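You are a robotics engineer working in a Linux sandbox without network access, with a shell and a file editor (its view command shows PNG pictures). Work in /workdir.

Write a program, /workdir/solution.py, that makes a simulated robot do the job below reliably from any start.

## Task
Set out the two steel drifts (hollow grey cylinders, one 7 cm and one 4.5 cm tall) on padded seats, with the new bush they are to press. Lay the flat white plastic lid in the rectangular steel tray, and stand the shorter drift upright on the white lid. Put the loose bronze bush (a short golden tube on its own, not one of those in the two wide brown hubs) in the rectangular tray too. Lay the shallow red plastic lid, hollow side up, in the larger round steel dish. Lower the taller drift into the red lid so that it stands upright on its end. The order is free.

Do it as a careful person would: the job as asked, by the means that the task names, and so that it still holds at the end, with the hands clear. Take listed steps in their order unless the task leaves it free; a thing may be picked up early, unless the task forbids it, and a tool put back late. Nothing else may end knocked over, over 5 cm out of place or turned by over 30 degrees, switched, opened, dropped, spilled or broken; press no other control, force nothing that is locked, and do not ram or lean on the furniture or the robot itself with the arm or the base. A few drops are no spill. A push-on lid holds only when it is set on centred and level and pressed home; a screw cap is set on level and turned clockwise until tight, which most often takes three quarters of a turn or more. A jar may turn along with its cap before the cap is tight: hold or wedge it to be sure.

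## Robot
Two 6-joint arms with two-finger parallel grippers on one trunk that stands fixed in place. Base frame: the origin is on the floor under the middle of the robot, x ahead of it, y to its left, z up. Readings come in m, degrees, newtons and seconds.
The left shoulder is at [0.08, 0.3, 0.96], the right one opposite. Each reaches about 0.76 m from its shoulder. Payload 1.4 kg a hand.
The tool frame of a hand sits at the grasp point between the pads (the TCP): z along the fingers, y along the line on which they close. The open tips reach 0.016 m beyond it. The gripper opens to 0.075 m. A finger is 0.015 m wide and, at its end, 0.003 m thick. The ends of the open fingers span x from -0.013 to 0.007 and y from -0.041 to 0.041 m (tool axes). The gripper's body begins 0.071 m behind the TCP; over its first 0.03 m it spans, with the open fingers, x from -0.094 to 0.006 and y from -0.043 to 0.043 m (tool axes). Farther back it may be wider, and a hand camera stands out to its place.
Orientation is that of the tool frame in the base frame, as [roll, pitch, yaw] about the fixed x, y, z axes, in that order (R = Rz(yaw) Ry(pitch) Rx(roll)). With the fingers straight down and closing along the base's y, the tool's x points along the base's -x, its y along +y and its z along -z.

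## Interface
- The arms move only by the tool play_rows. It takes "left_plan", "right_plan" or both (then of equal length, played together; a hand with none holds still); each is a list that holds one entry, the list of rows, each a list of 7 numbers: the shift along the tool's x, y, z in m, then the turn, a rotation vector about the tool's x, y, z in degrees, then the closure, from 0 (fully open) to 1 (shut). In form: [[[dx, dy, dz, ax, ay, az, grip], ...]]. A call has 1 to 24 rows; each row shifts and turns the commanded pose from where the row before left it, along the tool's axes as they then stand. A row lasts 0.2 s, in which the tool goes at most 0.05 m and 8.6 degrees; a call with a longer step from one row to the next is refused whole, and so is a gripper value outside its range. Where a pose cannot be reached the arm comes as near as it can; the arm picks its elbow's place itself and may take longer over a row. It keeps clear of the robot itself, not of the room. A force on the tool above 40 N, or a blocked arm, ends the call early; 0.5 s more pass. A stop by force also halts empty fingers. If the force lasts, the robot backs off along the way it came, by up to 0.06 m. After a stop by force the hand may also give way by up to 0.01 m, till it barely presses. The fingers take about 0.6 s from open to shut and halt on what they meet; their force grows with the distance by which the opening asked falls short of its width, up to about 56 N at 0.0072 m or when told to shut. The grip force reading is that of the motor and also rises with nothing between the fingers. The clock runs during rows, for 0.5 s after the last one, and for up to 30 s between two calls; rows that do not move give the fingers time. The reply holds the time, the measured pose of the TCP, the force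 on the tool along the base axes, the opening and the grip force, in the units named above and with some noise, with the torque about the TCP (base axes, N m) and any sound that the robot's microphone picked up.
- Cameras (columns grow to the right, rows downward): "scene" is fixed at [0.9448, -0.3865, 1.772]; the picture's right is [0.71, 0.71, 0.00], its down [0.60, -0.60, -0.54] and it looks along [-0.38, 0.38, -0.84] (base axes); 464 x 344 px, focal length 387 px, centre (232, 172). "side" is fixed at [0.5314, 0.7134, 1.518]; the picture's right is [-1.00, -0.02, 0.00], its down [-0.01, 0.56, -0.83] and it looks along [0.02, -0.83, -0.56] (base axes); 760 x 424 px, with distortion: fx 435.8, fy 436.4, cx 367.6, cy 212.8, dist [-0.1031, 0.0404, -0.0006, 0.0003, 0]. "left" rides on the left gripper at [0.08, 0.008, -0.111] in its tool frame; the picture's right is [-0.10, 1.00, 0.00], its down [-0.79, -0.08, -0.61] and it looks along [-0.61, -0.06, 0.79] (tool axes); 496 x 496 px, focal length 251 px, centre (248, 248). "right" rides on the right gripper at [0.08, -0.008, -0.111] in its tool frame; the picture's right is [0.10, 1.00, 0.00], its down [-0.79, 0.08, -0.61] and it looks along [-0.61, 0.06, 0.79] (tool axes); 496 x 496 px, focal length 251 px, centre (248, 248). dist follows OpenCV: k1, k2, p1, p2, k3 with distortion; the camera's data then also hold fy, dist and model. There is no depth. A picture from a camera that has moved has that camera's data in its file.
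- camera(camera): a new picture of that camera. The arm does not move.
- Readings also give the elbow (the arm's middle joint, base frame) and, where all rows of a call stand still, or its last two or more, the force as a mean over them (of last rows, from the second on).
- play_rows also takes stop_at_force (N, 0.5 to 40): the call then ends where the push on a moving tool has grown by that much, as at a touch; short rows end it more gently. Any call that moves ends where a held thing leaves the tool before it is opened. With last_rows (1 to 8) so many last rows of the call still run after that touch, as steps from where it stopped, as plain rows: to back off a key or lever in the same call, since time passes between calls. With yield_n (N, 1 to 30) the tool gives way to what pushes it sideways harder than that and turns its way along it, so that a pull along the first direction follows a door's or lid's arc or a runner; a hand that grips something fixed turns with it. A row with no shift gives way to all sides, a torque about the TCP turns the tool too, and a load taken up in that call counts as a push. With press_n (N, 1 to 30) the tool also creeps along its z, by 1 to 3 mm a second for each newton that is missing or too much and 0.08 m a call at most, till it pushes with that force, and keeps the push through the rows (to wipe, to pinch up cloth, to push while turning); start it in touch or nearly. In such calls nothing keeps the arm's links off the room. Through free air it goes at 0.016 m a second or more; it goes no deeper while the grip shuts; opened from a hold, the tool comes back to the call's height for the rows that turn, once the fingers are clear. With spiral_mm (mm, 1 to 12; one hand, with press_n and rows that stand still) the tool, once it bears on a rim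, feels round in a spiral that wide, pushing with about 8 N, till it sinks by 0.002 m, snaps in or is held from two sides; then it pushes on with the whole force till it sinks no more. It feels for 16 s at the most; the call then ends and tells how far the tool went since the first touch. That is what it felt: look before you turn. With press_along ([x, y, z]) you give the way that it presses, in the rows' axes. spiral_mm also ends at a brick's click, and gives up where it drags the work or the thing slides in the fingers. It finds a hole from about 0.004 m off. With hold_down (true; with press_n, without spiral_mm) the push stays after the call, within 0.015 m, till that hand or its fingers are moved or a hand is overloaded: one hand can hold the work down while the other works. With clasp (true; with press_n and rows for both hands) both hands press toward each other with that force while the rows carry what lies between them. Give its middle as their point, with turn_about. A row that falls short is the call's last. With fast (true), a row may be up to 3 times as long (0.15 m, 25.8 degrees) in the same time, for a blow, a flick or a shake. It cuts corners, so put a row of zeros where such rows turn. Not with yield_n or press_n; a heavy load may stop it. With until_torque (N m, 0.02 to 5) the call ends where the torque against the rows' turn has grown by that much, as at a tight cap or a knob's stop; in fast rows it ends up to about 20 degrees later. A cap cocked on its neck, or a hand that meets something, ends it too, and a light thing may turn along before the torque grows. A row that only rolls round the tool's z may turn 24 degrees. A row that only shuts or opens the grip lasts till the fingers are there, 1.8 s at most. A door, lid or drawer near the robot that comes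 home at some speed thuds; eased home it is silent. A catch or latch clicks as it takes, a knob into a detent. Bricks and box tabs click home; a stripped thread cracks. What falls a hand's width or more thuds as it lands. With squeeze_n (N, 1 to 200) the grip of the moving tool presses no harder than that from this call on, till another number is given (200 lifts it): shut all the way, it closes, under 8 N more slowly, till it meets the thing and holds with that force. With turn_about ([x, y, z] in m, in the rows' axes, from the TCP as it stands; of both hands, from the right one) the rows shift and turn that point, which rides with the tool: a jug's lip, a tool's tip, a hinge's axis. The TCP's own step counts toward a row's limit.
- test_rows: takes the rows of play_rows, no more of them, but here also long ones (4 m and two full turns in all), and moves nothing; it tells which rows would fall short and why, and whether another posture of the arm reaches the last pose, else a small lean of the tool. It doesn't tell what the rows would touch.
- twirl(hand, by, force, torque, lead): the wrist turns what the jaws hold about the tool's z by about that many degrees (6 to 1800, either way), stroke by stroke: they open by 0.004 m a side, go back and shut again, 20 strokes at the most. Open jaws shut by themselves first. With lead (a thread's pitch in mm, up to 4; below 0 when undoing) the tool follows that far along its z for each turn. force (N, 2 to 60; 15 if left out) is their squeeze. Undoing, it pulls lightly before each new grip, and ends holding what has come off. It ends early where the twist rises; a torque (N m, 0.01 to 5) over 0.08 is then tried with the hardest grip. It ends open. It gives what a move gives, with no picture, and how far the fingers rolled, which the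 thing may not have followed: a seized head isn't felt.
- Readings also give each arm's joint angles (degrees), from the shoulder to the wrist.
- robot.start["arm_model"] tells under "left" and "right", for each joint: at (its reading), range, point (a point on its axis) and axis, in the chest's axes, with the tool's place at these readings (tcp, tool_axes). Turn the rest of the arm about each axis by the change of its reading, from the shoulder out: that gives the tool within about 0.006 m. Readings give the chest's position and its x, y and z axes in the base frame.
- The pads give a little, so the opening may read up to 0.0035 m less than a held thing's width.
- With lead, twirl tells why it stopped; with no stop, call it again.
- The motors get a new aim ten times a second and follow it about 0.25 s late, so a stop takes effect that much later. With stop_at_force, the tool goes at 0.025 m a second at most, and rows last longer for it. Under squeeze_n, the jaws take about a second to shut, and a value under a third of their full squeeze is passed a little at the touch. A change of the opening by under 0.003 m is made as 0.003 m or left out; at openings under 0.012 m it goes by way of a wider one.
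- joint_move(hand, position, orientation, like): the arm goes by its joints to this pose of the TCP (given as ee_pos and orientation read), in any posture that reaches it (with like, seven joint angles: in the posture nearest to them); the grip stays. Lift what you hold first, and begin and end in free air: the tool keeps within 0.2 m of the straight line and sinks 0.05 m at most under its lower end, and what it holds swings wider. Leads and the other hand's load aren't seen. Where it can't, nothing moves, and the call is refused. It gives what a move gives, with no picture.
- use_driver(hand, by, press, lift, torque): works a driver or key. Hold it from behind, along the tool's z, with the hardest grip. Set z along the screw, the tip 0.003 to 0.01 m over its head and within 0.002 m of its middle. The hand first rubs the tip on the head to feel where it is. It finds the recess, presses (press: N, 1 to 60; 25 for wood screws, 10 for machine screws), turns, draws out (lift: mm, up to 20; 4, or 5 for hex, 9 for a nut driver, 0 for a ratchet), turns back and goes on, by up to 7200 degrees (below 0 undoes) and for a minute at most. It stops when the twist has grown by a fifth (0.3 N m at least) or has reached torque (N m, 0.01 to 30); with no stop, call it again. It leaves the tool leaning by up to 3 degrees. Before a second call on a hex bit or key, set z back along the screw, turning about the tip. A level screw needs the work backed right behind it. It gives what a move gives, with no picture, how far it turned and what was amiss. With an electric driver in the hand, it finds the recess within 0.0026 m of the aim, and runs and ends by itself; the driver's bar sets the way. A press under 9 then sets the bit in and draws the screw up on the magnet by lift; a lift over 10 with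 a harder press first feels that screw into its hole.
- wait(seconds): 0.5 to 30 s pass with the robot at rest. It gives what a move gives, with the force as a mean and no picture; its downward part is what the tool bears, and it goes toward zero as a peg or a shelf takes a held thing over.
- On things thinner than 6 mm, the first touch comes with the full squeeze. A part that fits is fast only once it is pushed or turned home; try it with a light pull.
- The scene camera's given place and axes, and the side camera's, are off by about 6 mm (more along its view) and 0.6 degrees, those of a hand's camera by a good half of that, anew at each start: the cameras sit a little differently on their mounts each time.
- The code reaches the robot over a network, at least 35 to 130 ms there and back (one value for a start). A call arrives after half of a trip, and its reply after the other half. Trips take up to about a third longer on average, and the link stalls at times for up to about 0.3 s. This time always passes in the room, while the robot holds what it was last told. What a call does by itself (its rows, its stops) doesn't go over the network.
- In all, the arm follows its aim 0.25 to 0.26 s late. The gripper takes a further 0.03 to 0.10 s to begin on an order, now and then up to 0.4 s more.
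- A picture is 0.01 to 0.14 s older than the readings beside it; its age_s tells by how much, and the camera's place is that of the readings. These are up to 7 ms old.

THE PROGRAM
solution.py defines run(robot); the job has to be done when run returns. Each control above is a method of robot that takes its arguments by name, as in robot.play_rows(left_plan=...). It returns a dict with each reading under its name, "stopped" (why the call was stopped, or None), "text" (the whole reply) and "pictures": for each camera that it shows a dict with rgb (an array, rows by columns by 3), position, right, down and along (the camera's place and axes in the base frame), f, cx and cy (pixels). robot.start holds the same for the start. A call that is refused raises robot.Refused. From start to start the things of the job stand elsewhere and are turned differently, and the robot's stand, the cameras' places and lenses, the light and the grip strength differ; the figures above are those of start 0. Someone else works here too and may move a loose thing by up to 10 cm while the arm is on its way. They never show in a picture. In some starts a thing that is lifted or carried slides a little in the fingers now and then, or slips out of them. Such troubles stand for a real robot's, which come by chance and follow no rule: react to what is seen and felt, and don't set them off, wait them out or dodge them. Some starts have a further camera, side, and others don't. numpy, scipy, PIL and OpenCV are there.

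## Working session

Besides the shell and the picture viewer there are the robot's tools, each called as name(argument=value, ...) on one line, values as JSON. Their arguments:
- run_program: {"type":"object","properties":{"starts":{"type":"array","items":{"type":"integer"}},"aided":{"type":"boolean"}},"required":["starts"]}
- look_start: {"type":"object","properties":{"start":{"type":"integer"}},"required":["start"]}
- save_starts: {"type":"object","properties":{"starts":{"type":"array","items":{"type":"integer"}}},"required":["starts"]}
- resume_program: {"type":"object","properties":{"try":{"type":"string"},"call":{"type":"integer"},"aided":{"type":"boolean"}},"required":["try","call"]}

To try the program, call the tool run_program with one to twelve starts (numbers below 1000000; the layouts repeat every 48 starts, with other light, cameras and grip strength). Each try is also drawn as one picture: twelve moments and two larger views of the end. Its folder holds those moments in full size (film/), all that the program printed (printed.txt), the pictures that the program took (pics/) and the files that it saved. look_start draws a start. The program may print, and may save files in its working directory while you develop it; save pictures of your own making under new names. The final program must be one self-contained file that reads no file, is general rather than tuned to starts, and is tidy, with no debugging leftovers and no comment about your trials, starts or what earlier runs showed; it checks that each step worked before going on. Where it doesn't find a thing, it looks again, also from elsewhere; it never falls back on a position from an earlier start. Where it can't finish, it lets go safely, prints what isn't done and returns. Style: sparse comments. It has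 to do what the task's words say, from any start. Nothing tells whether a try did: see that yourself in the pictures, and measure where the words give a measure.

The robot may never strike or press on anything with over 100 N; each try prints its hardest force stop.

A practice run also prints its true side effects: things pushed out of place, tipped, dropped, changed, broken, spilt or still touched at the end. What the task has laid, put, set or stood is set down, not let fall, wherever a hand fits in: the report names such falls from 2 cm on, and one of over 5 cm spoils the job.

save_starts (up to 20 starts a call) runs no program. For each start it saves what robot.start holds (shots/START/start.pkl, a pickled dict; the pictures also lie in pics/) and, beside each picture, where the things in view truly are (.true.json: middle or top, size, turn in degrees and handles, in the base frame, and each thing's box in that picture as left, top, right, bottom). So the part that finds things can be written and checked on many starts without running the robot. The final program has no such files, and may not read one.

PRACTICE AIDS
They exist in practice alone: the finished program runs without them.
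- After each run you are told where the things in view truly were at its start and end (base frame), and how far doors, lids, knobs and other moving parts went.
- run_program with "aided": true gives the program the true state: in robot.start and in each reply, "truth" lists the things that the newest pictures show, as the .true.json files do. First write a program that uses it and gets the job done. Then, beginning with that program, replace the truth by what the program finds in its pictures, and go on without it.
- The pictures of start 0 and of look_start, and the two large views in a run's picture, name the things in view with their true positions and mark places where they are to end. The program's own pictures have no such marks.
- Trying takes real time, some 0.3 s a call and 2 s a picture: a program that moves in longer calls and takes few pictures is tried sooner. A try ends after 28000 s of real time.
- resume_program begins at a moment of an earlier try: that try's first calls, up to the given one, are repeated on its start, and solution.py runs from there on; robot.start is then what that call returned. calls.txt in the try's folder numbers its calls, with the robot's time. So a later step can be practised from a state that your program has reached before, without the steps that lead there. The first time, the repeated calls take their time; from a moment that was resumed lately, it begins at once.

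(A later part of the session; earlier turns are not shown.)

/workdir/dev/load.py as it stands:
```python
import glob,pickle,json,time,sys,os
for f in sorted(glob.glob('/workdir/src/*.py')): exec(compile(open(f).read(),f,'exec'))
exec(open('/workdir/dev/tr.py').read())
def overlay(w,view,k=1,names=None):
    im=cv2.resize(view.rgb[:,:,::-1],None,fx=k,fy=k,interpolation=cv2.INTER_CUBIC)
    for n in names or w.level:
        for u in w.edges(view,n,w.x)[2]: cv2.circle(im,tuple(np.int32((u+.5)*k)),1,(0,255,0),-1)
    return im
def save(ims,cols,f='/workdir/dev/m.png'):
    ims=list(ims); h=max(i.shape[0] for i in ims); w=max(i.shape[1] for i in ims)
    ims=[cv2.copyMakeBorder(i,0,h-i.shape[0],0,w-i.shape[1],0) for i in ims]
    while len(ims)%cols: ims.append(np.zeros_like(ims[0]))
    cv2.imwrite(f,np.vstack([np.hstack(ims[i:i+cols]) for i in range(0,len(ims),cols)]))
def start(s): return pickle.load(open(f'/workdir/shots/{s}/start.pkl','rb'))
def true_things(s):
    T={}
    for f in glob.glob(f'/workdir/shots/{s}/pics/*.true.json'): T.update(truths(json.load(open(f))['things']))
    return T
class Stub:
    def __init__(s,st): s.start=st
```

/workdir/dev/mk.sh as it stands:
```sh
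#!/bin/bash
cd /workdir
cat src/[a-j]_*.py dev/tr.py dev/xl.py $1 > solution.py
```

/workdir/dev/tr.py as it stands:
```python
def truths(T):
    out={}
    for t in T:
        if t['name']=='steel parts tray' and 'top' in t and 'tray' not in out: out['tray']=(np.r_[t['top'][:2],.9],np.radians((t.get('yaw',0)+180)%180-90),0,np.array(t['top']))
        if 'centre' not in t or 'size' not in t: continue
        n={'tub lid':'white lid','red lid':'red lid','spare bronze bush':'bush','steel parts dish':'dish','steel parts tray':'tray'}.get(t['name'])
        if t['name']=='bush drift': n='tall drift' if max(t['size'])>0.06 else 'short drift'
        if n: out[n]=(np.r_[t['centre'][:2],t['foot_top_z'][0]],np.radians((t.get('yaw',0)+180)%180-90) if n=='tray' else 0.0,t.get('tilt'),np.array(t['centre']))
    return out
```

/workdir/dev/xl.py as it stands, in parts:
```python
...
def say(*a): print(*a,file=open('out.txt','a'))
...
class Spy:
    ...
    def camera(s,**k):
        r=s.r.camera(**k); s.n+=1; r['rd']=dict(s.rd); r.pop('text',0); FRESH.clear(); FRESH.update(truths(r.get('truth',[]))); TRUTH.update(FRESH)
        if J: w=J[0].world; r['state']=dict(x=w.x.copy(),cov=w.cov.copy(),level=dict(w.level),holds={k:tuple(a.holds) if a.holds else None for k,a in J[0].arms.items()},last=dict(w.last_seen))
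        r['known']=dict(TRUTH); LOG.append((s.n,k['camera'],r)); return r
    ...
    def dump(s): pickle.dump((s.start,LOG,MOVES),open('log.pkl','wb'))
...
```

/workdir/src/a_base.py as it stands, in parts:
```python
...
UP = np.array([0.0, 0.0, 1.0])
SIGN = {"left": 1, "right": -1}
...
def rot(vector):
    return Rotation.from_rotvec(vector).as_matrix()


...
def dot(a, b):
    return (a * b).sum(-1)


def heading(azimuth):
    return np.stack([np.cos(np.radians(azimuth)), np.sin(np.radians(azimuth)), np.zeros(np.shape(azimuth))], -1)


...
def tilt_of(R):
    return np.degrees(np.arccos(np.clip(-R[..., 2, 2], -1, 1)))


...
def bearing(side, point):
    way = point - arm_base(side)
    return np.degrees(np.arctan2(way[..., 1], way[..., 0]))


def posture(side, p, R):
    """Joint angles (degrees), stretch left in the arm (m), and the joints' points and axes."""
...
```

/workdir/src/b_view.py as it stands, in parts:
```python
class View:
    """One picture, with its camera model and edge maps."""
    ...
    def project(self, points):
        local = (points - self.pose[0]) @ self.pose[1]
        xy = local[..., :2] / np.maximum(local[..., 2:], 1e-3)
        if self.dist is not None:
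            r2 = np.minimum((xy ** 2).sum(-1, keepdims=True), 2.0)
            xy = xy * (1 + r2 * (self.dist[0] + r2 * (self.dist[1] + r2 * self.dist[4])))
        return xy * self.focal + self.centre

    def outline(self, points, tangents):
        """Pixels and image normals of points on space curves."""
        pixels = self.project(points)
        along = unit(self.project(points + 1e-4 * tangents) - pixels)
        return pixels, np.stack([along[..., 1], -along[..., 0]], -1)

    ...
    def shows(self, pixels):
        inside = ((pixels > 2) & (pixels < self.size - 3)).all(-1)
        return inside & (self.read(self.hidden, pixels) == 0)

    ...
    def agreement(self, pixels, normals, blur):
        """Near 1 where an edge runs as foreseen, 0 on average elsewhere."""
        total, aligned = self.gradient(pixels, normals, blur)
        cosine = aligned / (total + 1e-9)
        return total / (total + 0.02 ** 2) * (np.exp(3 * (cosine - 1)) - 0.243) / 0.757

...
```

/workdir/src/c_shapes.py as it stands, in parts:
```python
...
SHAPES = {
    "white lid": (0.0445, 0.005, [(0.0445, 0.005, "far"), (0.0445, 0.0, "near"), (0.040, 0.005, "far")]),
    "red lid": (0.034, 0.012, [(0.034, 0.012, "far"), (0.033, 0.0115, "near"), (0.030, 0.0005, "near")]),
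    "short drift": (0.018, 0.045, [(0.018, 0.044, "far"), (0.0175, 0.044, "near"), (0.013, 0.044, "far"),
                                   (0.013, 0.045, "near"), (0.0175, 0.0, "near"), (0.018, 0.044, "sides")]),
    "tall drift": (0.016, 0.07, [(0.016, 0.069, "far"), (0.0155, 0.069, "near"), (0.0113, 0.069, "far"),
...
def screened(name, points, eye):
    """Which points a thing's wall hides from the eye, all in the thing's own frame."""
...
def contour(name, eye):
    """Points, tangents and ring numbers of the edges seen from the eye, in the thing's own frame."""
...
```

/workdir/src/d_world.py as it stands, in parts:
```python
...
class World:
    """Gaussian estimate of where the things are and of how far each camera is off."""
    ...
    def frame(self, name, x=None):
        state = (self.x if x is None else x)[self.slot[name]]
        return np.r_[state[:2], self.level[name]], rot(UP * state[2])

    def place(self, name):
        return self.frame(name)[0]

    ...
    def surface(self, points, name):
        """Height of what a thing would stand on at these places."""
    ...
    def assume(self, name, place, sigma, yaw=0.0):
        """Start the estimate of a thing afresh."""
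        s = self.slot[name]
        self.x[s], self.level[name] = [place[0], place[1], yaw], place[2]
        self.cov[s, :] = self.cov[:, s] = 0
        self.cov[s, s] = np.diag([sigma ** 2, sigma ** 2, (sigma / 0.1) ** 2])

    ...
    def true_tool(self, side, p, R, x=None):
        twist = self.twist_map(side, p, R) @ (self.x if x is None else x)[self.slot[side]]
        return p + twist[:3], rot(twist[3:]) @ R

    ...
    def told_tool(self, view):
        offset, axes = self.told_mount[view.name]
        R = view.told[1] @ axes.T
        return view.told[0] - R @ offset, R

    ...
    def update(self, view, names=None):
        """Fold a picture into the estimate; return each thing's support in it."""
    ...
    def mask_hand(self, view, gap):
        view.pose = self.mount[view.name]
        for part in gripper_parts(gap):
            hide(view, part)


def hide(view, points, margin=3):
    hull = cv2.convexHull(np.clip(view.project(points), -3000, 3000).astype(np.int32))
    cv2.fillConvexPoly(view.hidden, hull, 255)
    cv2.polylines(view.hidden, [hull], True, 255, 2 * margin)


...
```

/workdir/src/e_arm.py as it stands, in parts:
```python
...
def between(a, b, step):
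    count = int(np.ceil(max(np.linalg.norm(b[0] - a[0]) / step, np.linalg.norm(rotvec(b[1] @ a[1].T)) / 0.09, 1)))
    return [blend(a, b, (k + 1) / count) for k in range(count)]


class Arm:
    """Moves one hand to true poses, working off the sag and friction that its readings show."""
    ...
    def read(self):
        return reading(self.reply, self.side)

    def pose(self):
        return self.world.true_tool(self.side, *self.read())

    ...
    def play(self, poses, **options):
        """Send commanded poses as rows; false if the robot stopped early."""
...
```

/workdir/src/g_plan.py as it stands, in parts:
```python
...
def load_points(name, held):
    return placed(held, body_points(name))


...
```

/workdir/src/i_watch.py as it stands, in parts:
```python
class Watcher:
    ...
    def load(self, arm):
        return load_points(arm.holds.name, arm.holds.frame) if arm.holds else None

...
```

View /workdir/dev/m.png

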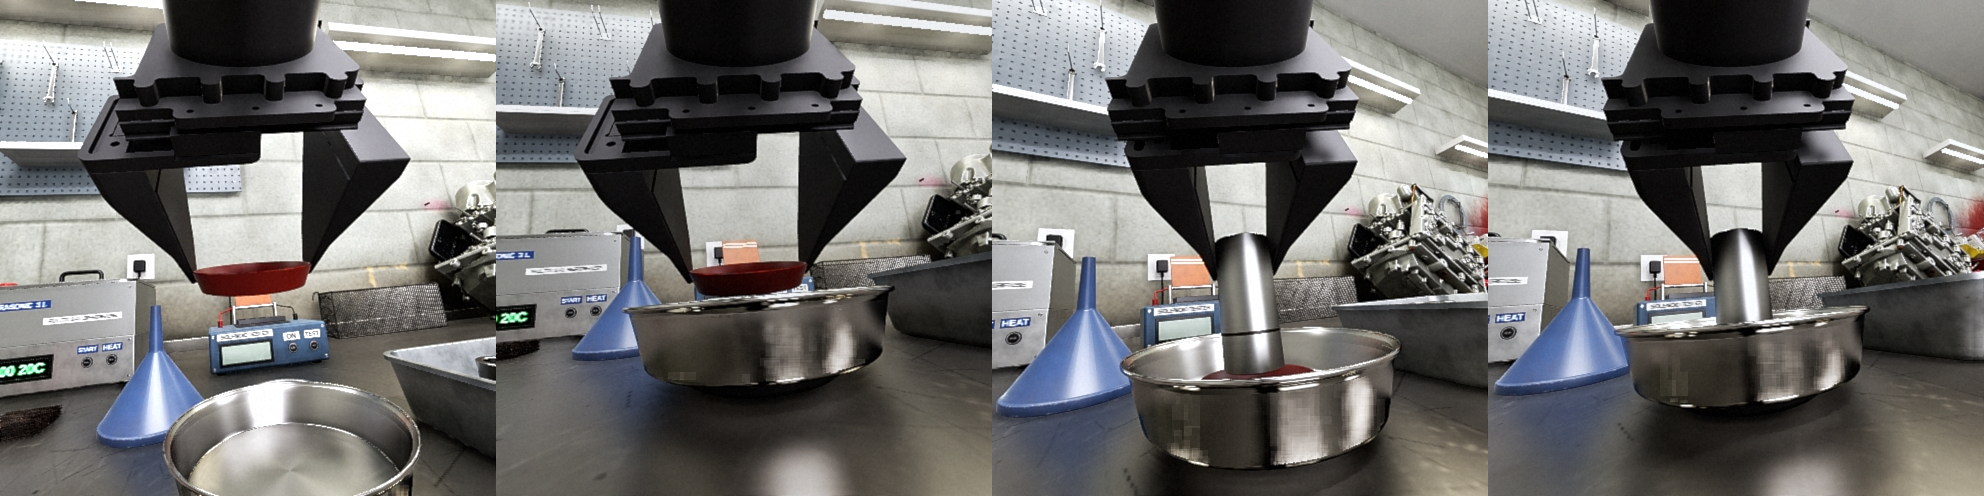

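```bash
cd /workdir && cat > /tmp/v3.py <<'E'
exec(open('/workdir/dev/load.py').read())
import re
np.set_printoptions(precision=3,suppress=True,linewidth=200)
for d in sorted(glob.glob('runs/01[45]_*')):
    st,LOG,MOVES=pickle.load(open(d+'/log.pkl','rb'))
    w=World(st)
    off={int(m[1]):m[2] for m in re.finditer(r'see (\d+) .*held off (\[.*\])',open(d+'/out.txt').read())}
    for n,cam,r in LOG:
        if n in off and cam in SIGN:
            w.x=r['state']['x']; mv=[m for m in MOVES if m[0]<n and m[1]==cam][-1]
            _,side,c,g,rd,p,F,gap=mv
            s=[posture(side,*q)[1]*1e3 for q in (c,w.true_tool(side,*c),rd,p)]
            v=View(cam,r['pictures'][cam]); t=w.told_tool(v)
            if s[1]<22: print(d[-7:],n,r['state']['holds'][cam][0][:5],'cmd %.0f/%.0f read %.0f/%.0f'%tuple(s),'sag',np.round((c[0]-rd[0])*1e3),'told-read',np.round((t[0]-rd[0])*1e3),off[n])
E
python3 /tmp/v3.py
```

```text
_start2 65 bush cmd 21/4 read 24/7 sag [ 3. -3.  7.] told-read [-0.  0.  3.] [-3. -1. -4.]
_start2 70 bush cmd 23/7 read 24/8 sag [ 2.  0. 14.] told-read [-1. -0.  1.] [ 0. -4. -1.]
_start2 92 short cmd 17/4 read 19/6 sag [ 7. -1. 19.] told-read [-1. -1.  1.] [ 0.  0. -2.]
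_start2 95 short cmd 19/5 read 22/7 sag [10.  1. 21.] told-read [-1. -0.  1.] [ 1.  1. -1.]
_start2 121 red l cmd 4/3 read 6/5 sag [ 1. -3. -6.] told-read [ 1. -0. -0.] [-0.  1. -1.]
_start2 125 red l cmd 7/5 read 8/6 sag [ 1. -2. -6.] told-read [ 1. -0. -0.] [-0. -0. -1.]
_start2 156 tall  cmd 5/5 read 5/6 sag [ 8.  1. 27.] told-read [ 1. -0.  0.] [1. 1. 0.]
_start2 159 tall  cmd 18/17 read 19/18 sag [ 9.  2. 48.] told-read [ 1. -0.  0.] [0. 0. 1.]
_start0 34 white cmd 5/15 read 4/15 sag [2. 2. 2.] told-read [-2.  0. -5.] [  1.  12. -20.]
_start0 60 bush cmd 3/7 read 4/8 sag [ 3. -3.  8.] told-read [-1. -0. -3.] [-18.   1. -12.]
_start0 64 bush cmd 12/16 read 14/18 sag [ 2. -1.  7.] told-read [-1. -0.  1.] [ 3. -1. -4.]
_start0 89 short cmd 1/6 read 1/6 sag [ 7.  0. 25.] told-read [-0. -1. -4.] [-21.  -0.  -9.]
_start0 93 short cmd 8/16 read 9/17 sag [ 8.  5. 30.] told-read [-1. -0.  0.] [ 0. -4. -6.]
_start0 117 red l cmd 22/3 read 21/2 sag [ 1. -1. -7.] told-read [ 0. -0.  1.] [-1.  1. -1.]
_start0 121 red l cmd 19/3 read 20/4 sag [ 1.  0. -4.] told-read [ 0. -0.  1.] [-0. -0. -1.]
_start0 144 tall  cmd 18/2 read 20/4 sag [ 2. -5. 25.] told-read [-1. -0. -2.] [34.  2.  2.]
_start0 168 tall  cmd 35/16 read 36/17 sag [ 4. -3. 23.] told-read [ 0. -1.  0.] [1. 0. 1.]
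_start1 34 white cmd 5/6 read 6/7 sag [ 2.  2. -8.] told-read [-1.  1. -1.] [1. 0. 5.]
_start1 63 bush cmd 5/8 read 8/10 sag [ 3. -2. -4.] told-read [-0.  0. -0.] [-1.  1. -1.]
_start1 70 bush cmd 9/11 read 10/12 sag [1. 1. 0.] told-read [-1.  0. -1.] [-3. -0. -2.]
_start1 92 short cmd 3/7 read 1/5 sag [ 4. -0. 18.] told-read [-0.  0. -1.] [-2.  2.  0.]
_start1 96 short cmd 11/15 read 13/17 sag [10. -1. 19.] told-read [ 0.  0. -0.] [-4.  1. -2.]
_start1 127 red l cmd 13/3 read 14/4 sag [-0. -4. -4.] told-read [-1. -0.  0.] [-1.  3.  2.]
_start1 130 red l cmd 12/6 read 13/7 sag [ -0.  -3. -12.] told-read [-1. -0.  2.] [-3.  2.  1.]
_start1 154 tall  cmd 9/3 read 11/5 sag [ 7. -0. 26.] told-read [-1.  0. -2.] [ 5. -0.  2.]
_start1 161 tall  cmd 18/14 read 19/16 sag [ 7. -1. 36.] told-read [-1. -1.  2.] [-12.  -1.  -0.]
start16 33 white cmd 13/6 read 14/7 sag [-0.  3. -4.] told-read [ 0.  0. -4.] [ 3. -4. -3.]
start16 68 bush cmd 10/4 read 12/6 sag [ 4. -4.  2.] told-read [-1. -1. -2.] [ 1. -1. -2.]
start16 72 bush cmd 16/12 read 16/12 sag [ 2.  0. 19.] told-read [-1. -0. -1.] [-1. -1. -2.]
start16 97 short cmd 8/2 read 9/3 sag [ 4.  1. 33.] told-read [-1. -1. -4.] [ 4. -0. -1.]
start16 102 short cmd 11/6 read 11/6 sag [ 7.  2. 33.] told-read [-1. -0. -1.] [-2. -0. -2.]
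start16 128 red l cmd 11/4 read 12/5 sag [-2. -4. -6.] told-read [ 0. -0. -0.] [-3.  0.  2.]
start16 135 red l cmd 15/11 read 14/10 sag [ 0. -0. 12.] told-read [-0.  0. -1.] [-3. -2.  1.]
start16 158 tall  cmd 5/2 read 7/4 sag [ 7.  1. 32.] told-read [-1.  0. -4.] [ 3. -1.  0.]
start16 164 tall  cmd 11/7 read 12/8 sag [ 7. -3. 45.] told-read [ 0.  0. -0.] [-0.  2.  0.]
start24 32 white cmd 10/5 read 10/6 sag [ 1.  2. -7.] told-read [ 0. -0. -0.] [-1. -1.  0.]
start24 59 bush cmd 6/3 read 6/3 sag [ 2. -2. -4.] told-read [-0. -0. -1.] [-4. -2.  2.]
start24 66 bush cmd 1/1 read 1/2 sag [ 2.  0. -2.] told-read [-0.  0. -0.] [-4. -4.  2.]
start24 95 short cmd 4/2 read 6/4 sag [ 7.  2. 33.] told-read [ 0. -2.  1.] [-1. -1. -2.]
start24 102 short cmd 6/2 read 7/2 sag [ 6.  3. 33.] told-read [-1. -0. -1.] [ 3. -1. -1.]
start24 127 red l cmd 9/4 read 9/4 sag [-1. -3. -4.] told-read [ 1.  0. -0.] [ 0.  1. -5.]
start24 131 red l cmd 14/10 read 14/9 sag [ 2. -1. 17.] told-read [ 0.  0. -1.] [ 2.  0. -4.]
start24 156 tall  cmd 5/2 read 6/3 sag [ 6. -1. 31.] told-read [ 0.  1. -2.] [ 1.  0. -0.]
start24 159 tall  cmd 20/17 read 21/17 sag [ 6. -1. 48.] told-read [ 0.  0. -1.] [ 0.  0. -1.]
_start6 32 white cmd 4/3 read 7/6 sag [ 2.  2. -2.] told-read [-1.  1. -1.] [ 3. -2. -5.]
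_start6 59 bush cmd 7/4 read 9/6 sag [ 2. -0. -2.] told-read [-0.  0. -0.] [ 1. -1. -4.]
_start6 63 bush cmd 13/10 read 13/10 sag [ 2. -3.  5.] told-read [-0. -0. -1.] [ 6. -1. -2.]
_start6 90 short cmd 6/1 read 7/2 sag [ 7. -0. 21.] told-read [ 0. -1. -0.] [ 1. -1. -3.]
_start6 97 short cmd 12/6 read 15/10 sag [ 9.  1. 31.] told-read [-0. -1. -1.] [ 3. -1. -1.]
_start6 139 red l cmd 9/5 read 8/5 sag [-0. -1. -6.] told-read [-1. -1.  1.] [ 1. -2. -1.]
_start6 145 red l cmd 14/9 read 13/8 sag [-2. -2.  5.] told-read [-1. -0.  1.] [ 0. -1. -1.]
_start6 170 tall  cmd 8/4 read 9/5 sag [ 6. -4. 30.] told-read [-2.  0. -2.] [ 4. -1. -1.]
_start6 177 tall  cmd 10/5 read 10/4 sag [ 6. -2. 29.] told-read [-1. -0.  1.] [ 1. -1. -1.]
```

```bash
cd /workdir && cat > /tmp/g.py <<'E'
import pickle,numpy as np
st,LOG,MOVES=pickle.load(open('runs/015_start0/log.pkl','rb'))
c={m[0]:m[2] for m in MOVES}
print('A=(np.array(%s),np.array(%s))'%(c[141][0].tolist(),c[141][1].tolist()))
print('B=(np.array(%s),np.array(%s))'%(c[143][0].tolist(),c[143][1].tolist()))
E
(python3 /tmp/g.py; cat <<'E'
def run(robot):
    r=Spy(robot); a=Arm(r,None,'left'); a.command=A; a.grip=1.0
    h=heading(bearing('left',B[0]))
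    def look(tag):
        r.camera(camera='left'); p,R=a.read(); L=a.reply
        say(tag,'cmd',a.command[0],'read',p,'t%.1f'%tilt_of(R),'sl %.0f/%.0f'%(posture('left',*a.command)[1]*1e3,posture('left',p,R)[1]*1e3),np.round(L['left_joint angles']),L['left_force'],'err',np.round((TRUTH['tall drift'][3]-p)*1e3),TRUTH['tall drift'][2])
    look('0')
    for d in (-.1,-.06,-.04,-.03,-.02,-.012,-.006,0,.005,0,-.006,-.012,-.02,-.04):
        a.play(between(a.command,(B[0]+d*h+.02*UP,B[1]),.02)+[(B[0]+d*h+.02*UP,B[1])]*2); look(d)
E
) > dev/e9.py; dev/mk.sh dev/e9.py; head -3 runs/015_start0/calls.txt; sed -n 141,143p runs/015_start0/calls.txt | cut -c1-150
```

```text
1 4.3 s play_rows
2 4.4 s camera
3 6.5 s play_rows
141 192.6 s play_rows
142 192.7 s camera
143 195.1 s play_rows
```

resume_program(try="015_start0", call=141, aided=true)

```text
start 0: the program crashed; ended at 195 s after 2 calls; force stops 0; side effects: drift is still touched; picture: runs/016_start0/film.png
truly, at the start (base frame, m): tub lid middle [0.582, -0.313, 0.902], turned -95.0 degrees; steel parts tray top [0.73, -0.18, 0.902], turned -90.0 degrees; bush drift middle [0.591, -0.034, 0.922], turned 74.0 degrees; spare bronze bush middle [0.59, -0.18, 0.91], turned -90.0 degrees; red lid middle [0.687, 0.234, 0.906], turned 77.0 degrees; dish top [0.73, 0.04, 0.914], turned -90.0 degrees; bush drift middle [0.558, 0.115, 0.935], turned 132.0 degrees; red lid top [0.687, 0.234, 0.904], turned 77.0 degrees; steel parts tray middle [0.73, -0.18, 0.928], turned -90.0 degrees; hex key middle [0.704, -0.534, 0.902], turned -175.0 degrees; steel parts dish middle [0.73, 0.04, 0.921], turned -90.0 degrees
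truly, at the end (base frame, m): tub lid middle [0.74, -0.149, 0.906], turned -93.0 degrees; steel parts tray top [0.73, -0.18, 0.902], turned -90.0 degrees; bush drift middle [0.736, -0.147, 0.931], turned 60.0 degrees; spare bronze bush middle [0.725, -0.226, 0.914], turned -113.0 degrees; red lid middle [0.72, 0.046, 0.92], turned 76.0 degrees; dish top [0.73, 0.04, 0.914], turned -90.0 degrees; bush drift middle [0.629, 0.083, 1.018], turned 132.0 degrees; red lid top [0.72, 0.046, 0.918], turned 76.0 degrees; steel parts dish middle [0.73, 0.04, 0.921], turned -90.0 degrees; funnel middle [0.88, 0.14, 0.962], turned -90.0 degrees; servo cover middle [0.88, 0.0, 0.906], turned -90.0 degrees; steel parts tray middle [0.73, -0.18, 0.928], turned -90.0 degrees; paint brush middle [0.9, 0.38, 0.908], turned -85.0 degrees; tester on key middle [1.019, -0.06, 0.935], slid to -0.0 (shut 0.0, open 0.002); hex key middle [0.704, -0.534, 0.902], turned -175.0 degrees; test key middle [1.019, -0.1, 0.935], slid to -0.0 (shut 0.0, open 0.002)
truly, parts that move: pliers handle turns from 0 (shut) to 24 (open) degrees: -0 at the start, -0 to -0 on the way, -0 at the end; test key slides from 0 (shut) to 2 (open) mm: -0 at the start, -0 to -0 on the way, -0 at the end; tester on key slides from 0 (shut) to 2 (open) mm: -0 at the start, -0 to -0 on the way, -0 at the end; bath heat key slides from 0 (shut) to 2 (open) mm: -0 at the start, -0 to -0 on the way, -0 at the end; bath start key slides from 0 (shut) to 2 (open) mm: -0 at the start, -0 to -0 on the way, -0 at the end
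Traceback (most recent call last):
  File "solution.py", line 1158, in run
    a.play(between(a.command,(B[0]+d*h+.02*UP,B[1]),.02)+[(B[0]+d*h+.02*UP,B[1])]*2); look(d)
    ~~~~~~^^^^^^^^^^^^^^^^^^^^^^^^^^^^^^^^^^^^^^^^^^^^^^^^^^^^^^^^^^^^^^^^^^^^^^^^^^
  File "solution.py", line 1130, in play
    ok=_play(s,poses,**o); MOVES.append((s.robot.n,s.side,s.command,s.goal,s.read(),s.pose(),s.reply[s.side+'_force'],s.gap)); return ok
                                                                                    ~~~~~~^^
  File "solution.py", line 547, in pose
    return self.world.true_tool(self.side, *self.read())
           ^^^^^^^^^^^^^^^^^^^^
AttributeError: 'NoneType' object has no attribute 'true_tool'
```

```bash
cd /workdir && sed -i 's/^def run(robot):/Arm.play=_play\ndef run(robot):/' dev/e9.py && dev/mk.sh dev/e9.py
```

```text
(no output)
```

resume_program(try="015_start0", call=141, aided=true)

```text
start 0: the program ran to its end; ended at 213 s after 29 calls; force stops 0; side effects: drift is still touched; picture: runs/017_start0/film.png
truly, at the start (base frame, m): tub lid middle [0.582, -0.313, 0.902], turned -95.0 degrees; steel parts tray top [0.73, -0.18, 0.902], turned -90.0 degrees; bush drift middle [0.591, -0.034, 0.922], turned 74.0 degrees; spare bronze bush middle [0.59, -0.18, 0.91], turned -90.0 degrees; red lid middle [0.687, 0.234, 0.906], turned 77.0 degrees; dish top [0.73, 0.04, 0.914], turned -90.0 degrees; bush drift middle [0.558, 0.115, 0.935], turned 132.0 degrees; red lid top [0.687, 0.234, 0.904], turned 77.0 degrees; steel parts tray middle [0.73, -0.18, 0.928], turned -90.0 degrees; hex key middle [0.704, -0.534, 0.902], turned -175.0 degrees; steel parts dish middle [0.73, 0.04, 0.921], turned -90.0 degrees
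truly, at the end (base frame, m): tub lid middle [0.74, -0.149, 0.906], turned -93.0 degrees; steel parts tray top [0.73, -0.18, 0.902], turned -90.0 degrees; bush drift middle [0.736, -0.147, 0.931], turned 60.0 degrees; spare bronze bush middle [0.725, -0.226, 0.914], turned -113.0 degrees; red lid middle [0.72, 0.046, 0.92], turned 76.0 degrees; dish top [0.73, 0.04, 0.914], turned -90.0 degrees; bush drift middle [0.686, 0.059, 1.0], turned 132.0 degrees; red lid top [0.72, 0.046, 0.918], turned 76.0 degrees; steel parts dish middle [0.73, 0.04, 0.921], turned -90.0 degrees; funnel middle [0.88, 0.14, 0.962], turned -90.0 degrees; servo cover middle [0.88, 0.0, 0.906], turned -90.0 degrees; steel parts tray middle [0.73, -0.18, 0.928], turned -90.0 degrees; tester on key middle [1.019, -0.06, 0.935], slid to -0.0 (shut 0.0, open 0.002); test key middle [1.019, -0.1, 0.935], slid to -0.0 (shut 0.0, open 0.002); paint brush middle [0.9, 0.38, 0.908], turned -85.0 degrees; bath heat key middle [1.056, 0.26, 0.945], slid to -0.0 (shut 0.0, open 0.002)
truly, parts that move: tester on key slides from 0 (shut) to 2 (open) mm: -0 at the start, -0 to -0 on the way, -0 at the end; test key slides from 0 (shut) to 2 (open) mm: -0 at the start, -0 to -0 on the way, -0 at the end; bath heat key slides from 0 (shut) to 2 (open) mm: -0 at the start, -0 to -0 on the way, -0 at the end
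```

```bash
cd /workdir && cat runs/017_start0/out.txt
```

```text
0 cmd [0.5491 0.1061 1.0542] read [0.5412 0.1101 1.0107] t73.4 sl 189/194 [ 22.  10.   0. 116. -20.  92.   0.] [0.3, 0.1, -6.5] err [ 15.   5. -57.] 1
-0.1 cmd [0.6171 0.0734 1.1026] read [0.6121 0.0777 1.0743] t75.0 sl 96/100 [22. 23.  0. 86. -4. 92.  0.] [-4.5, 2.2, -3.9] err [ 17.   5. -56.] 1
-0.06 cmd [0.6541 0.0583 1.1026] read [0.6483 0.0629 1.0733] t74.9 sl 62/66 [22. 32.  0. 72.  0. 92.  0.] [-7.5, 3.0, -4.9] err [ 17.   6. -57.] 1
-0.04 cmd [0.6726 0.0508 1.1026] read [0.6673 0.055  1.0715] t74.8 sl 45/49 [22. 38.  0. 64.  4. 92.  0.] [-6.9, 3.6, -5.5] err [ 17.   6. -57.] 1
-0.03 cmd [0.6819 0.047  1.1026] read [0.677  0.0507 1.0717] t74.6 sl 36/39 [22. 41.  0. 58.  6. 92.  0.] [-8.0, 3.7, -6.1] err [ 16.   6. -58.] 1
-0.02 cmd [0.6912 0.0433 1.1026] read [0.6871 0.0471 1.0716] t74.7 sl 27/29 [22. 45.  0. 52.  8. 92.  0.] [-8.4, 4.6, -5.3] err [ 15.   7. -59.] 1
-0.012 cmd [0.6986 0.0403 1.1026] read [0.6944 0.044  1.0708] t74.6 sl 20/22 [22. 48.  0. 47. 10. 92.  0.] [-9.2, 3.3, -6.5] err [ 15.   7. -59.] 1
-0.006 cmd [0.7041 0.038  1.1026] read [0.7003 0.0415 1.0684] t74.4 sl 15/17 [22. 50.  0. 43. 13. 92.  0.] [-9.4, 3.9, -6.9] err [ 14.   8. -59.] 1
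0 cmd [0.7097 0.0357 1.1026] read [0.7052 0.0394 1.0756] t75.0 sl 9/11 [22. 53.  0. 37. 15. 92.  0.] [-13.5, 5.5, -7.0] err [ 12.   9. -60.] 1
0.005 cmd [0.7143 0.0339 1.1026] read [0.71   0.0376 1.073 ] t74.7 sl 5/7 [22. 56.  0. 31. 18. 92.  0.] [-14.2, 6.7, -7.1] err [  6.  10. -68.] 1
0 cmd [0.7097 0.0357 1.1026] read [0.7094 0.0386 1.0551] t72.8 sl 9/9 [22. 56.  0. 34. 17. 92.  0.] [5.5, -2.8, -2.0] err [  9.   8. -51.] 1
-0.006 cmd [0.7041 0.038  1.1026] read [0.7036 0.0398 1.0514] t72.5 sl 15/14 [22. 53.  0. 40. 14. 92.  0.] [14.0, -4.4, 0.5] err [ 10.   8. -61.] 2
-0.012 cmd [0.6986 0.0403 1.1026] read [0.6977 0.042  1.0547] t72.8 sl 20/20 [22. 50.  0. 45. 12. 92.  0.] [12.9, -4.8, 0.6] err [ 12.   8. -61.] 2
-0.02 cmd [0.6912 0.0433 1.1026] read [0.6902 0.0455 1.0535] t72.6 sl 27/27 [22. 47.  0. 51. 10. 92.  0.] [10.2, -4.1, -0.1] err [ 13.   8. -61.] 2
-0.04 cmd [0.6726 0.0508 1.1026] read [0.672  0.0524 1.0593] t73.2 sl 45/44 [22. 40.  0. 61.  5. 92.  0.] [9.0, -4.3, -0.3] err [ 14.   7. -59.] 2
```

```bash
cd /workdir && cat > /tmp/v4.py <<'E'
exec(open('/workdir/dev/load.py').read())
np.set_printoptions(precision=3,suppress=True,linewidth=200)
for d in sorted(glob.glob('runs/01[45]_*')):
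    st,LOG,MOVES=pickle.load(open(d+'/log.pkl','rb'))
    w=World(st); out={}
    for n,cam,r in LOG:
        h=r['state']['holds'].get(cam)
        if h and h[0]!='white lid' and h[0] in truths(r['truth']):
            v=View(cam,r['pictures'][cam]); p,R=w.told_tool(v); c=truths(r['truth'])[h[0]][3]
            e=c-(p+R@(h[2][0]+h[2][1][:,2]*SHAPES[h[0]][1]/2))
            out.setdefault(h[0],[]).append('%d:(%.0f,%.0f,%.0f)s%.0f a%.2f'%(n,*(e*1e3),posture(cam,p,R)[1]*1e3,r['pictures'][cam].get('age_s',-1)))
    for k,v in out.items(): print(d[-7:],k[:5],' '.join(v))
E
python3 /tmp/v4.py
```

```text
_start2 bush 63:(5,-4,-21)s155 a0.02 65:(1,-2,-18)s23 a0.05 70:(0,-4,-19)s24 a0.03
_start2 short 90:(9,-6,-25)s83 a0.02 92:(4,-1,-23)s19 a0.05 95:(4,-2,-23)s22 a0.04
_start2 red l 119:(-3,-0,-1)s152 a0.03 121:(-0,3,-2)s6 a0.04 125:(-1,3,-2)s8 a0.04
_start2 tall  154:(-2,3,-6)s133 a0.03 156:(-1,-1,-6)s5 a0.02 159:(-1,-1,-6)s18 a0.03
_start0 bush 58:(-3,0,6)s141 a0.03 60:(4,6,33)s4 a0.05 64:(-3,4,5)s14 a0.03
_start0 short 87:(-8,1,5)s96 a0.04 89:(-0,5,31)s1 a0.03 93:(-8,-1,5)s10 a0.04
_start0 red l 115:(1,6,-26)s64 a0.04 117:(9,10,-32)s21 a0.05 121:(6,10,-31)s20 a0.04
_start0 tall  142:(7,8,-35)s193 a0.04 144:(0,14,-67)s20 a0.04 147:(5,10,-35)s29 a0.03 168:(8,9,-36)s36 a0.02 170:(7,7,-36)s43 a0.04 173:(7,8,-33)s42 a0.03
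_start1 bush 61:(-3,-1,-1)s136 a0.05 63:(-2,2,-1)s8 a0.05 70:(-1,1,-2)s11 a0.05
_start1 short 90:(-3,-2,-2)s124 a0.02 92:(-3,2,-2)s1 a0.02 96:(-4,1,-2)s13 a0.04
_start1 red l 125:(0,0,-14)s138 a0.05 127:(2,6,-18)s14 a0.04 130:(1,5,-16)s13 a0.03
_start1 tall  152:(4,5,-21)s125 a0.03 154:(-0,3,-35)s11 a0.05 161:(2,2,-22)s20 a0.04
start16 bush 66:(-1,-2,-10)s143 a0.03 68:(-2,-1,-15)s14 a0.04 72:(-1,-1,-12)s17 a0.04
start16 short 95:(1,-6,-13)s97 a0.05 97:(-1,-2,-17)s10 a0.04 102:(-1,-2,-14)s12 a0.04
start16 red l 126:(4,0,-3)s154 a0.03 128:(5,-1,-3)s12 a0.05 135:(4,-3,-4)s15 a0.03
start16 tall  156:(1,1,-6)s134 a0.04 158:(-1,-3,-9)s7 a0.04 164:(1,-1,-8)s12 a0.02
start24 bush 57:(2,-4,-5)s125 a0.04 59:(2,-2,-5)s7 a0.05 66:(1,-5,-5)s1 a0.03
start24 short 93:(2,-5,-10)s72 a0.04 95:(2,-2,-9)s6 a0.02 102:(3,-4,-9)s8 a0.03
start24 red l 125:(-6,-1,-3)s120 a0.04 127:(-5,2,-6)s9 a0.04 131:(-5,0,-7)s14 a0.02
start24 tall  154:(-3,-1,-8)s135 a0.03 156:(-3,-3,-9)s6 a0.03 159:(-2,-3,-9)s21 a0.03
start36 bush 59:(-4,-4,-3)s223 a0.04 61:(-4,1,-2)s76 a0.05 64:(-4,-0,-2)s102 a0.05
start36 short 84:(-3,-5,-5)s154 a0.04 86:(-3,-1,-4)s51 a0.04 89:(-4,-1,-5)s78 a0.05
start36 red l 116:(-2,-1,-2)s212 a0.04 118:(-1,2,-3)s53 a0.02 125:(-2,0,-3)s69 a0.04
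start36 tall  149:(-0,2,-6)s179 a0.04 151:(-1,0,-6)s58 a0.04 154:(-0,1,-7)s70 a0.03
_start6 bush 57:(-1,-3,-3)s106 a0.03 59:(-2,1,-4)s10 a0.02 63:(-3,2,-4)s14 a0.03
_start6 short 88:(-1,-0,-7)s118 a0.02 90:(-0,0,-5)s7 a0.02 97:(-0,-1,-6)s15 a0.04
_start6 red l 119:(-8,-1,-24)s61 a0.04 137:(-4,-0,-7)s70 a0.03 139:(-2,1,-10)s8 a0.02 145:(-2,1,-11)s13 a0.02
_start6 tall  168:(1,2,-11)s188 a0.03 170:(2,1,-12)s10 a0.03 177:(1,-1,-13)s10 a0.04
```

```bash
cd /workdir
cat > /tmp/feat.py <<'E'
exec(open('/workdir/dev/load.py').read())
def outer(name):
    L=SHAPES[name][2]
    return [k for k,(r,h,p) in enumerate(L) if k==0 or p=='sides' or (p=='near' and h<=0.011)]
def features(view,name,places,axes,pts,tan,lab,total,step):
    P=(places[:,None]+pts@axes.swapaxes(-1,-2)).astype(np.float32); T=(tan@axes.swapaxes(-1,-2)).astype(np.float32)
    px,nm=view.outline(P,T)
    scale=view.focal[0]/np.linalg.norm(np.median(places,0)-view.pose[0])
    blur=float(np.clip(round(2*max(step*scale*.6,scale*.0009))/2,1,3))
    vis=view.shows(px)&((P-view.pose[0])@view.pose[1][:,2]>.03)
    a=view.agreement(px,nm,blur)*vis
    F=[(a*(lab==k)).sum(1)/total for k in range(6)]
    sil=np.isin(lab,outer(name)); r,h,_=SHAPES[name]
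    mid=view.project(places+h/2*UP)[:,None]; q=px[:,sil]; v=vis[:,sil]; n=nm[:,sil]
    n=n*np.sign(dot(n,q-mid))[...,None]
    d=max(1.8,scale*.004)
    if not hasattr(view,'sm'): view.sm=cv2.GaussianBlur(view.log,(0,0),1.0)
    ins=view.read(view.sm,mid+.55*(q-mid)); out=view.read(view.sm,q+d*n); rim=view.read(view.sm,q-d*n)
    D=rim-out; E=ins-out
    tot=total*sil.mean()
    m=lambda x:(x*v).sum(1)/tot
    top=view.read(view.sm,view.project(places+h*UP))[:,None]
    for X in (D,E): F+=[m(np.tanh(X.mean(-1)/.2)),m(np.tanh((X[...,0]-X[...,1])/.25)),m(np.tanh((X[...,1]-X[...,2])/.2))]
    F+=[m(np.tanh(abs(rim-ins).mean(-1)/.15)), m(np.tanh((top-out).mean(-1)/.5)), m(np.tanh(ins.mean(-1)-4.8)), m(np.tanh(abs(D.mean(-1))/.15)), vis.sum(1)/total]
    return np.column_stack(F)
NAMES='e0 e1 e2 e3 e4 e5 dl dr dy il ir iy rough hole lum con vis'.split()
def scan_features(view,name,places,step,yaw=0,n=48):
    eye=view.pose[0]-places
    if name=='tray': axes=rot(UP*yaw)[None]; e=np.median(eye,0)@axes[0]
    else:
        d=np.hypot(eye[:,0],eye[:,1]); c,s=eye[:,0]/d,eye[:,1]/d; z=0*c
        axes=np.stack([c,-s,z,s,c,z,z,z,z+1],-1).reshape(-1,3,3); e=np.array([np.median(d),0,np.median(eye[:,2])])
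    pts,tan,lab=contour(name,e); k=np.linspace(0,len(pts)-1,min(n,len(pts))).astype(int)
    return np.vstack([features(view,name,places[i:i+4000],axes[i:i+4000] if len(axes)>1 else axes,pts[k],tan[k],lab[k],len(k),step) for i in range(0,len(places),4000)])
def at_features(w,view,name,place,yaw,span=.006,step=.002):
    axes=rot(UP*yaw); pts,tan,lab=contour(name,(view.pose[0]-place)@axes); total=len(pts); keep=np.ones(total,bool)
    for o in w.level:
        if o!=name:
            O,A=w.frame(o); keep&=~screened(o,(place+pts@axes.T-O)@A,(view.pose[0]-O)@A)
    if keep.sum()<6 or not np.isin(lab[keep],outer(name)).any(): return None,None
    g=np.arange(-span,span+1e-6,step); places=place+np.array([[a,b,0] for a in g for b in g])
    return places,features(view,name,places,axes[None],pts[keep],tan[keep],lab[keep],total,step)
E
cat > /tmp/views.py <<'E'
# yields aligned (tag, world, view, truth) for fixed and hand cameras
def fixed_views(starts):
    for s in starts:
        st=start(s); T=true_things(s); w=World(st)
        if any(n not in T for n in SHAPES): print('missing',s,[n for n in SHAPES if n not in T])
        for n in T: w.assume(n,np.r_[T[n][0][:2],.9],.0005,T[n][1])
        for c in w.fixed:
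            v=View(c,st['pictures'][c]); w.update(v); yield f'{s}{c}',w,v,T
def hand_views(pattern):
    for d in sorted(glob.glob(pattern)):
        st,LOG,MOVES=pickle.load(open(d+'/log.pkl','rb')); w=World(st)
        for i,(k,cam,r) in enumerate(LOG):
            S=r['state']; w.x=S['x'].copy(); w.cov=S['cov'].copy(); w.level={}; w.last_seen=dict(S['last'])
            held=[h[0] for h in S['holds'].values() if h]; T={n:t for n,t in r['known'].items() if n not in held and t[2] is not None and t[2]<8 and t[0][2]<.925}
            for n in ['tray','dish','white lid','red lid','bush','short drift','tall drift']:
                if n in T: w.assume(n,np.r_[T[n][0][:2],w.surface(T[n][0],n)],.0006,T[n][1])
            v=View(cam,r['pictures'][cam])
            if cam in SIGN:
                w.mask_hand(v,r['rd'][cam+'_finger_gap']); h=S['holds'][cam]
                if h: hide(v,load_points(h[0],h[2]),6)
            f=w.update(v)
            if f and sum(a*n for a,n in f.values())/sum(n for a,n in f.values())>.3: yield f'{d[5:8]}_{d.split("start")[1]}_{k}{cam}',w,v,{n:t for n,t in T.items() if n in truths(r['truth'])}
E
cat > /tmp/mine.py <<'E'
exec(open('/tmp/feat.py').read()); exec(open('/tmp/views.py').read())
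from scipy.ndimage import maximum_filter
import itertools
W=pickle.load(open('/tmp/W.pkl','rb')) if os.path.exists('/tmp/W.pkl') else {}
def w0(name):
    if name in W: return W[name]
    w=np.zeros(17); w[:6]=1; w[16]=-.2
    if name=='red lid': w[10]=1
    if name=='bush': w[11]=.7
    return w
data=[]
part=int(sys.argv[1]); src=itertools.chain(fixed_views(range(part,60,2)),hand_views('runs/01[45]_*'))
for i,(tag,w,v,T) in enumerate(src):
    if v.name in SIGN and i%2!=part: continue
    for name in SHAPES:
        step=.008 if name in('tray','dish') else .005
        c=v.pose[0]
        xs=np.arange(.36,.9,step); ys=np.arange(-.5,.5,step)
        if v.name in SIGN: xs=xs[(xs>c[0]+.04)&(xs<c[0]+.45)]; ys=ys[abs(ys-c[1])<.3]
        G=np.stack(np.meshgrid(xs,ys,[.9],indexing='ij'),-1).reshape(-1,3)
        yaw=np.random.choice([0,0,.5,1.57]) if name=='tray' else 0
        S=(scan_features(v,name,G,step,yaw,32)@w0(name)).reshape(len(xs),len(ys))
        pk=np.flatnonzero(S==maximum_filter(S,5)); pk=pk[np.argsort(-S.flat[pk])][:7]
        cands=[(G[k],yaw,0) for k in pk if name not in w.level or np.linalg.norm((G[k]-w.place(name))[:2])>.014 or yaw]
        if name in T: cands.append((w.place(name),w.x[w.slot[name]][2],1))
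        for p,yaw,lab in cands:
            keepw=dict(w.level)
            if not lab: w.level={}
            P,F=at_features(w,v,name,p,yaw,.004); w.level=keepw
            if F is None: continue
            k=(F@w0(name)).argmax()
            if F[k,16]>.15: data.append((tag,name,lab,P[k],F[k]))
pickle.dump(data,open(f'/tmp/data{part}_{sys.argv[2]}.pkl','wb'))
E
rm -f /tmp/W.pkl; export OMP_NUM_THREADS=1 OPENBLAS_NUM_THREADS=1; time (python3 /tmp/mine.py 0 a & python3 /tmp/mine.py 1 a; wait)
```

```text
real	3m46.861s
user	7m24.549s
sys	0m2.854s
```

```bash
cd /workdir && cat > /tmp/train.py <<'E'
import pickle,glob,sys,numpy as np
from scipy.optimize import minimize
NAMES='e0 e1 e2 e3 e4 e5 dl dr dy il ir iy rough hole lum con vis'.split()
D=[d for f in glob.glob('/tmp/data?_*.pkl') for d in pickle.load(open(f,'rb'))]
def fit(X,y,lam=.02):
    sw=np.where(y,3.,1.)
    def f(w):
        z=X@w; p=1/(1+np.exp(-z)); return (sw*(np.logaddexp(0,z)-y*z)).sum()+lam*(w[:-1]**2).sum(), X.T@(sw*(p-y))+2*lam*np.r_[w[:-1],0]
    return minimize(f,np.zeros(X.shape[1]),jac=True,method='L-BFGS-B').x
if __name__=='__main__':
  W={}
  for name in ['white lid','red lid','short drift','tall drift','bush','dish','tray']:
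    d=[x for x in D if x[1]==name]; X=np.array([x[4] for x in d]); y=np.array([x[2] for x in d])>0
    kind=np.array([x[0].lstrip('0123456789_') for x in d]); kind[(kind=='left')|(kind=='right')]='hand'
    w=fit(X,y); W[name]=w; z=X@w
    print(name,' '.join('%s %.0f'%a for a in zip(NAMES,w)))
    for k in('scene','side','hand'):
        m=kind==k; print('    ',k,(m&y).sum(),'pos',np.round(np.percentile(z[m&y],[0,5,20,50]),1),'neg',np.round(np.percentile(z[m&~y],[50,95,99,100]),1))
  pickle.dump(W,open('/tmp/W.pkl','wb'))
E
python3 /tmp/train.py
```

```text
white lid e0 10 e1 4 e2 -2 e3 0 e4 0 e5 0 dl -2 dr -6 dy 11 il 1 ir -4 iy 2 rough -4 hole -5 lum 16 con 15 vis -18
     scene 86 pos [-1.  -0.2  1.   2.2] neg [-10.1  -0.1   2.3   2.9]
     side 60 pos [-1.6 -0.1  0.6  2.2] neg [-7.9  1.   1.9  3.7]
     hand 68 pos [-6.3 -1.3  0.2  2.4] neg [-8.8 -1.9  0.7  4.1]
red lid e0 19 e1 5 e2 2 e3 0 e4 0 e5 0 dl -9 dr 10 dy 3 il 4 ir 8 iy -9 rough 3 hole -2 lum -6 con -6 vis -21
     scene 84 pos [0.7 3.4 4.4 6.6] neg [-16.9  -4.7  -0.1   1.4]
     side 60 pos [1.  2.8 4.7 7.1] neg [-16.9  -7.1  -3.2  -1.8]
     hand 89 pos [-1.2 -0.6  1.6  4.9] neg [-15.3  -3.4  -0.8   2.9]
short drift e0 9 e1 -5 e2 12 e3 28 e4 24 e5 0 dl -7 dr -2 dy 11 il 3 ir -2 iy -5 rough 5 hole -1 lum -1 con 10 vis -20
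     scene 86 pos [-1.1  0.5  2.1  4.9] neg [-7.  -0.1  1.1  3.9]
     side 60 pos [-0.8  0.2  1.6  3.8] neg [-6.3 -0.3  1.1  2.2]
     hand 114 pos [-4.9 -1.4  0.4  2.2] neg [-6.4 -1.3  1.   3.4]
tall drift e0 -8 e1 -3 e2 9 e3 27 e4 21 e5 10 dl -2 dr 6 dy -1 il 3 ir -5 iy -2 rough 0 hole -1 lum 0 con 4 vis -9
     scene 82 pos [-4.1 -3.  -0.6  0.9] neg [-2.9  0.8  1.7  2.6]
     side 60 pos [-3.8 -1.8 -0.6  1.1] neg [-2.9  0.7  1.6  2.4]
     hand 80 pos [-3.3 -1.6 -0.9  0.4] neg [-3.2 -0.2  1.2  2.8]
bush e0 14 e1 9 e2 3 e3 6 e4 -4 e5 0 dl -3 dr 4 dy 16 il -2 ir -1 iy -0 rough 4 hole -3 lum 4 con -5 vis -14
     scene 86 pos [-1.6  3.4  6.4  8.9] neg [-9.5 -4.6 -1.3  0.3]
     side 60 pos [1.3 4.  6.5 9.3] neg [-9.4 -4.1 -1.9  1.5]
     hand 71 pos [-3.1  1.   4.1  6.5] neg [-9.9 -2.7 -0.1  1.6]
dish e0 9 e1 22 e2 30 e3 11 e4 0 e5 0 dl 2 dr 6 dy 8 il 4 ir 3 iy -2 rough -1 hole 1 lum -3 con 15 vis -22
     scene 74 pos [-2.9 -0.1  2.6  5.3] neg [-7.7 -0.7  1.2  1.9]
     side 60 pos [0.3 0.9 2.4 4.1] neg [-8.  -1.1  0.2  2. ]
     hand 168 pos [-3.1 -1.   0.8  2.9] neg [-5.9 -0.5  1.4  4.1]
tray e0 22 e1 20 e2 14 e3 10 e4 39 e5 0 dl -1 dr -3 dy 2 il 4 ir 5 iy -7 rough -3 hole -1 lum -1 con 10 vis -18
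     scene 86 pos [-0.3  2.8  3.5  4.4] neg [-7.5 -1.4 -0.5  2. ]
     side 60 pos [-1.7  1.5  3.5  4.8] neg [-8.9 -2.7 -0.4  2.2]
     hand 205 pos [-3.9 -0.7  0.8  2.1] neg [-5.   0.   1.8  4.4]
```

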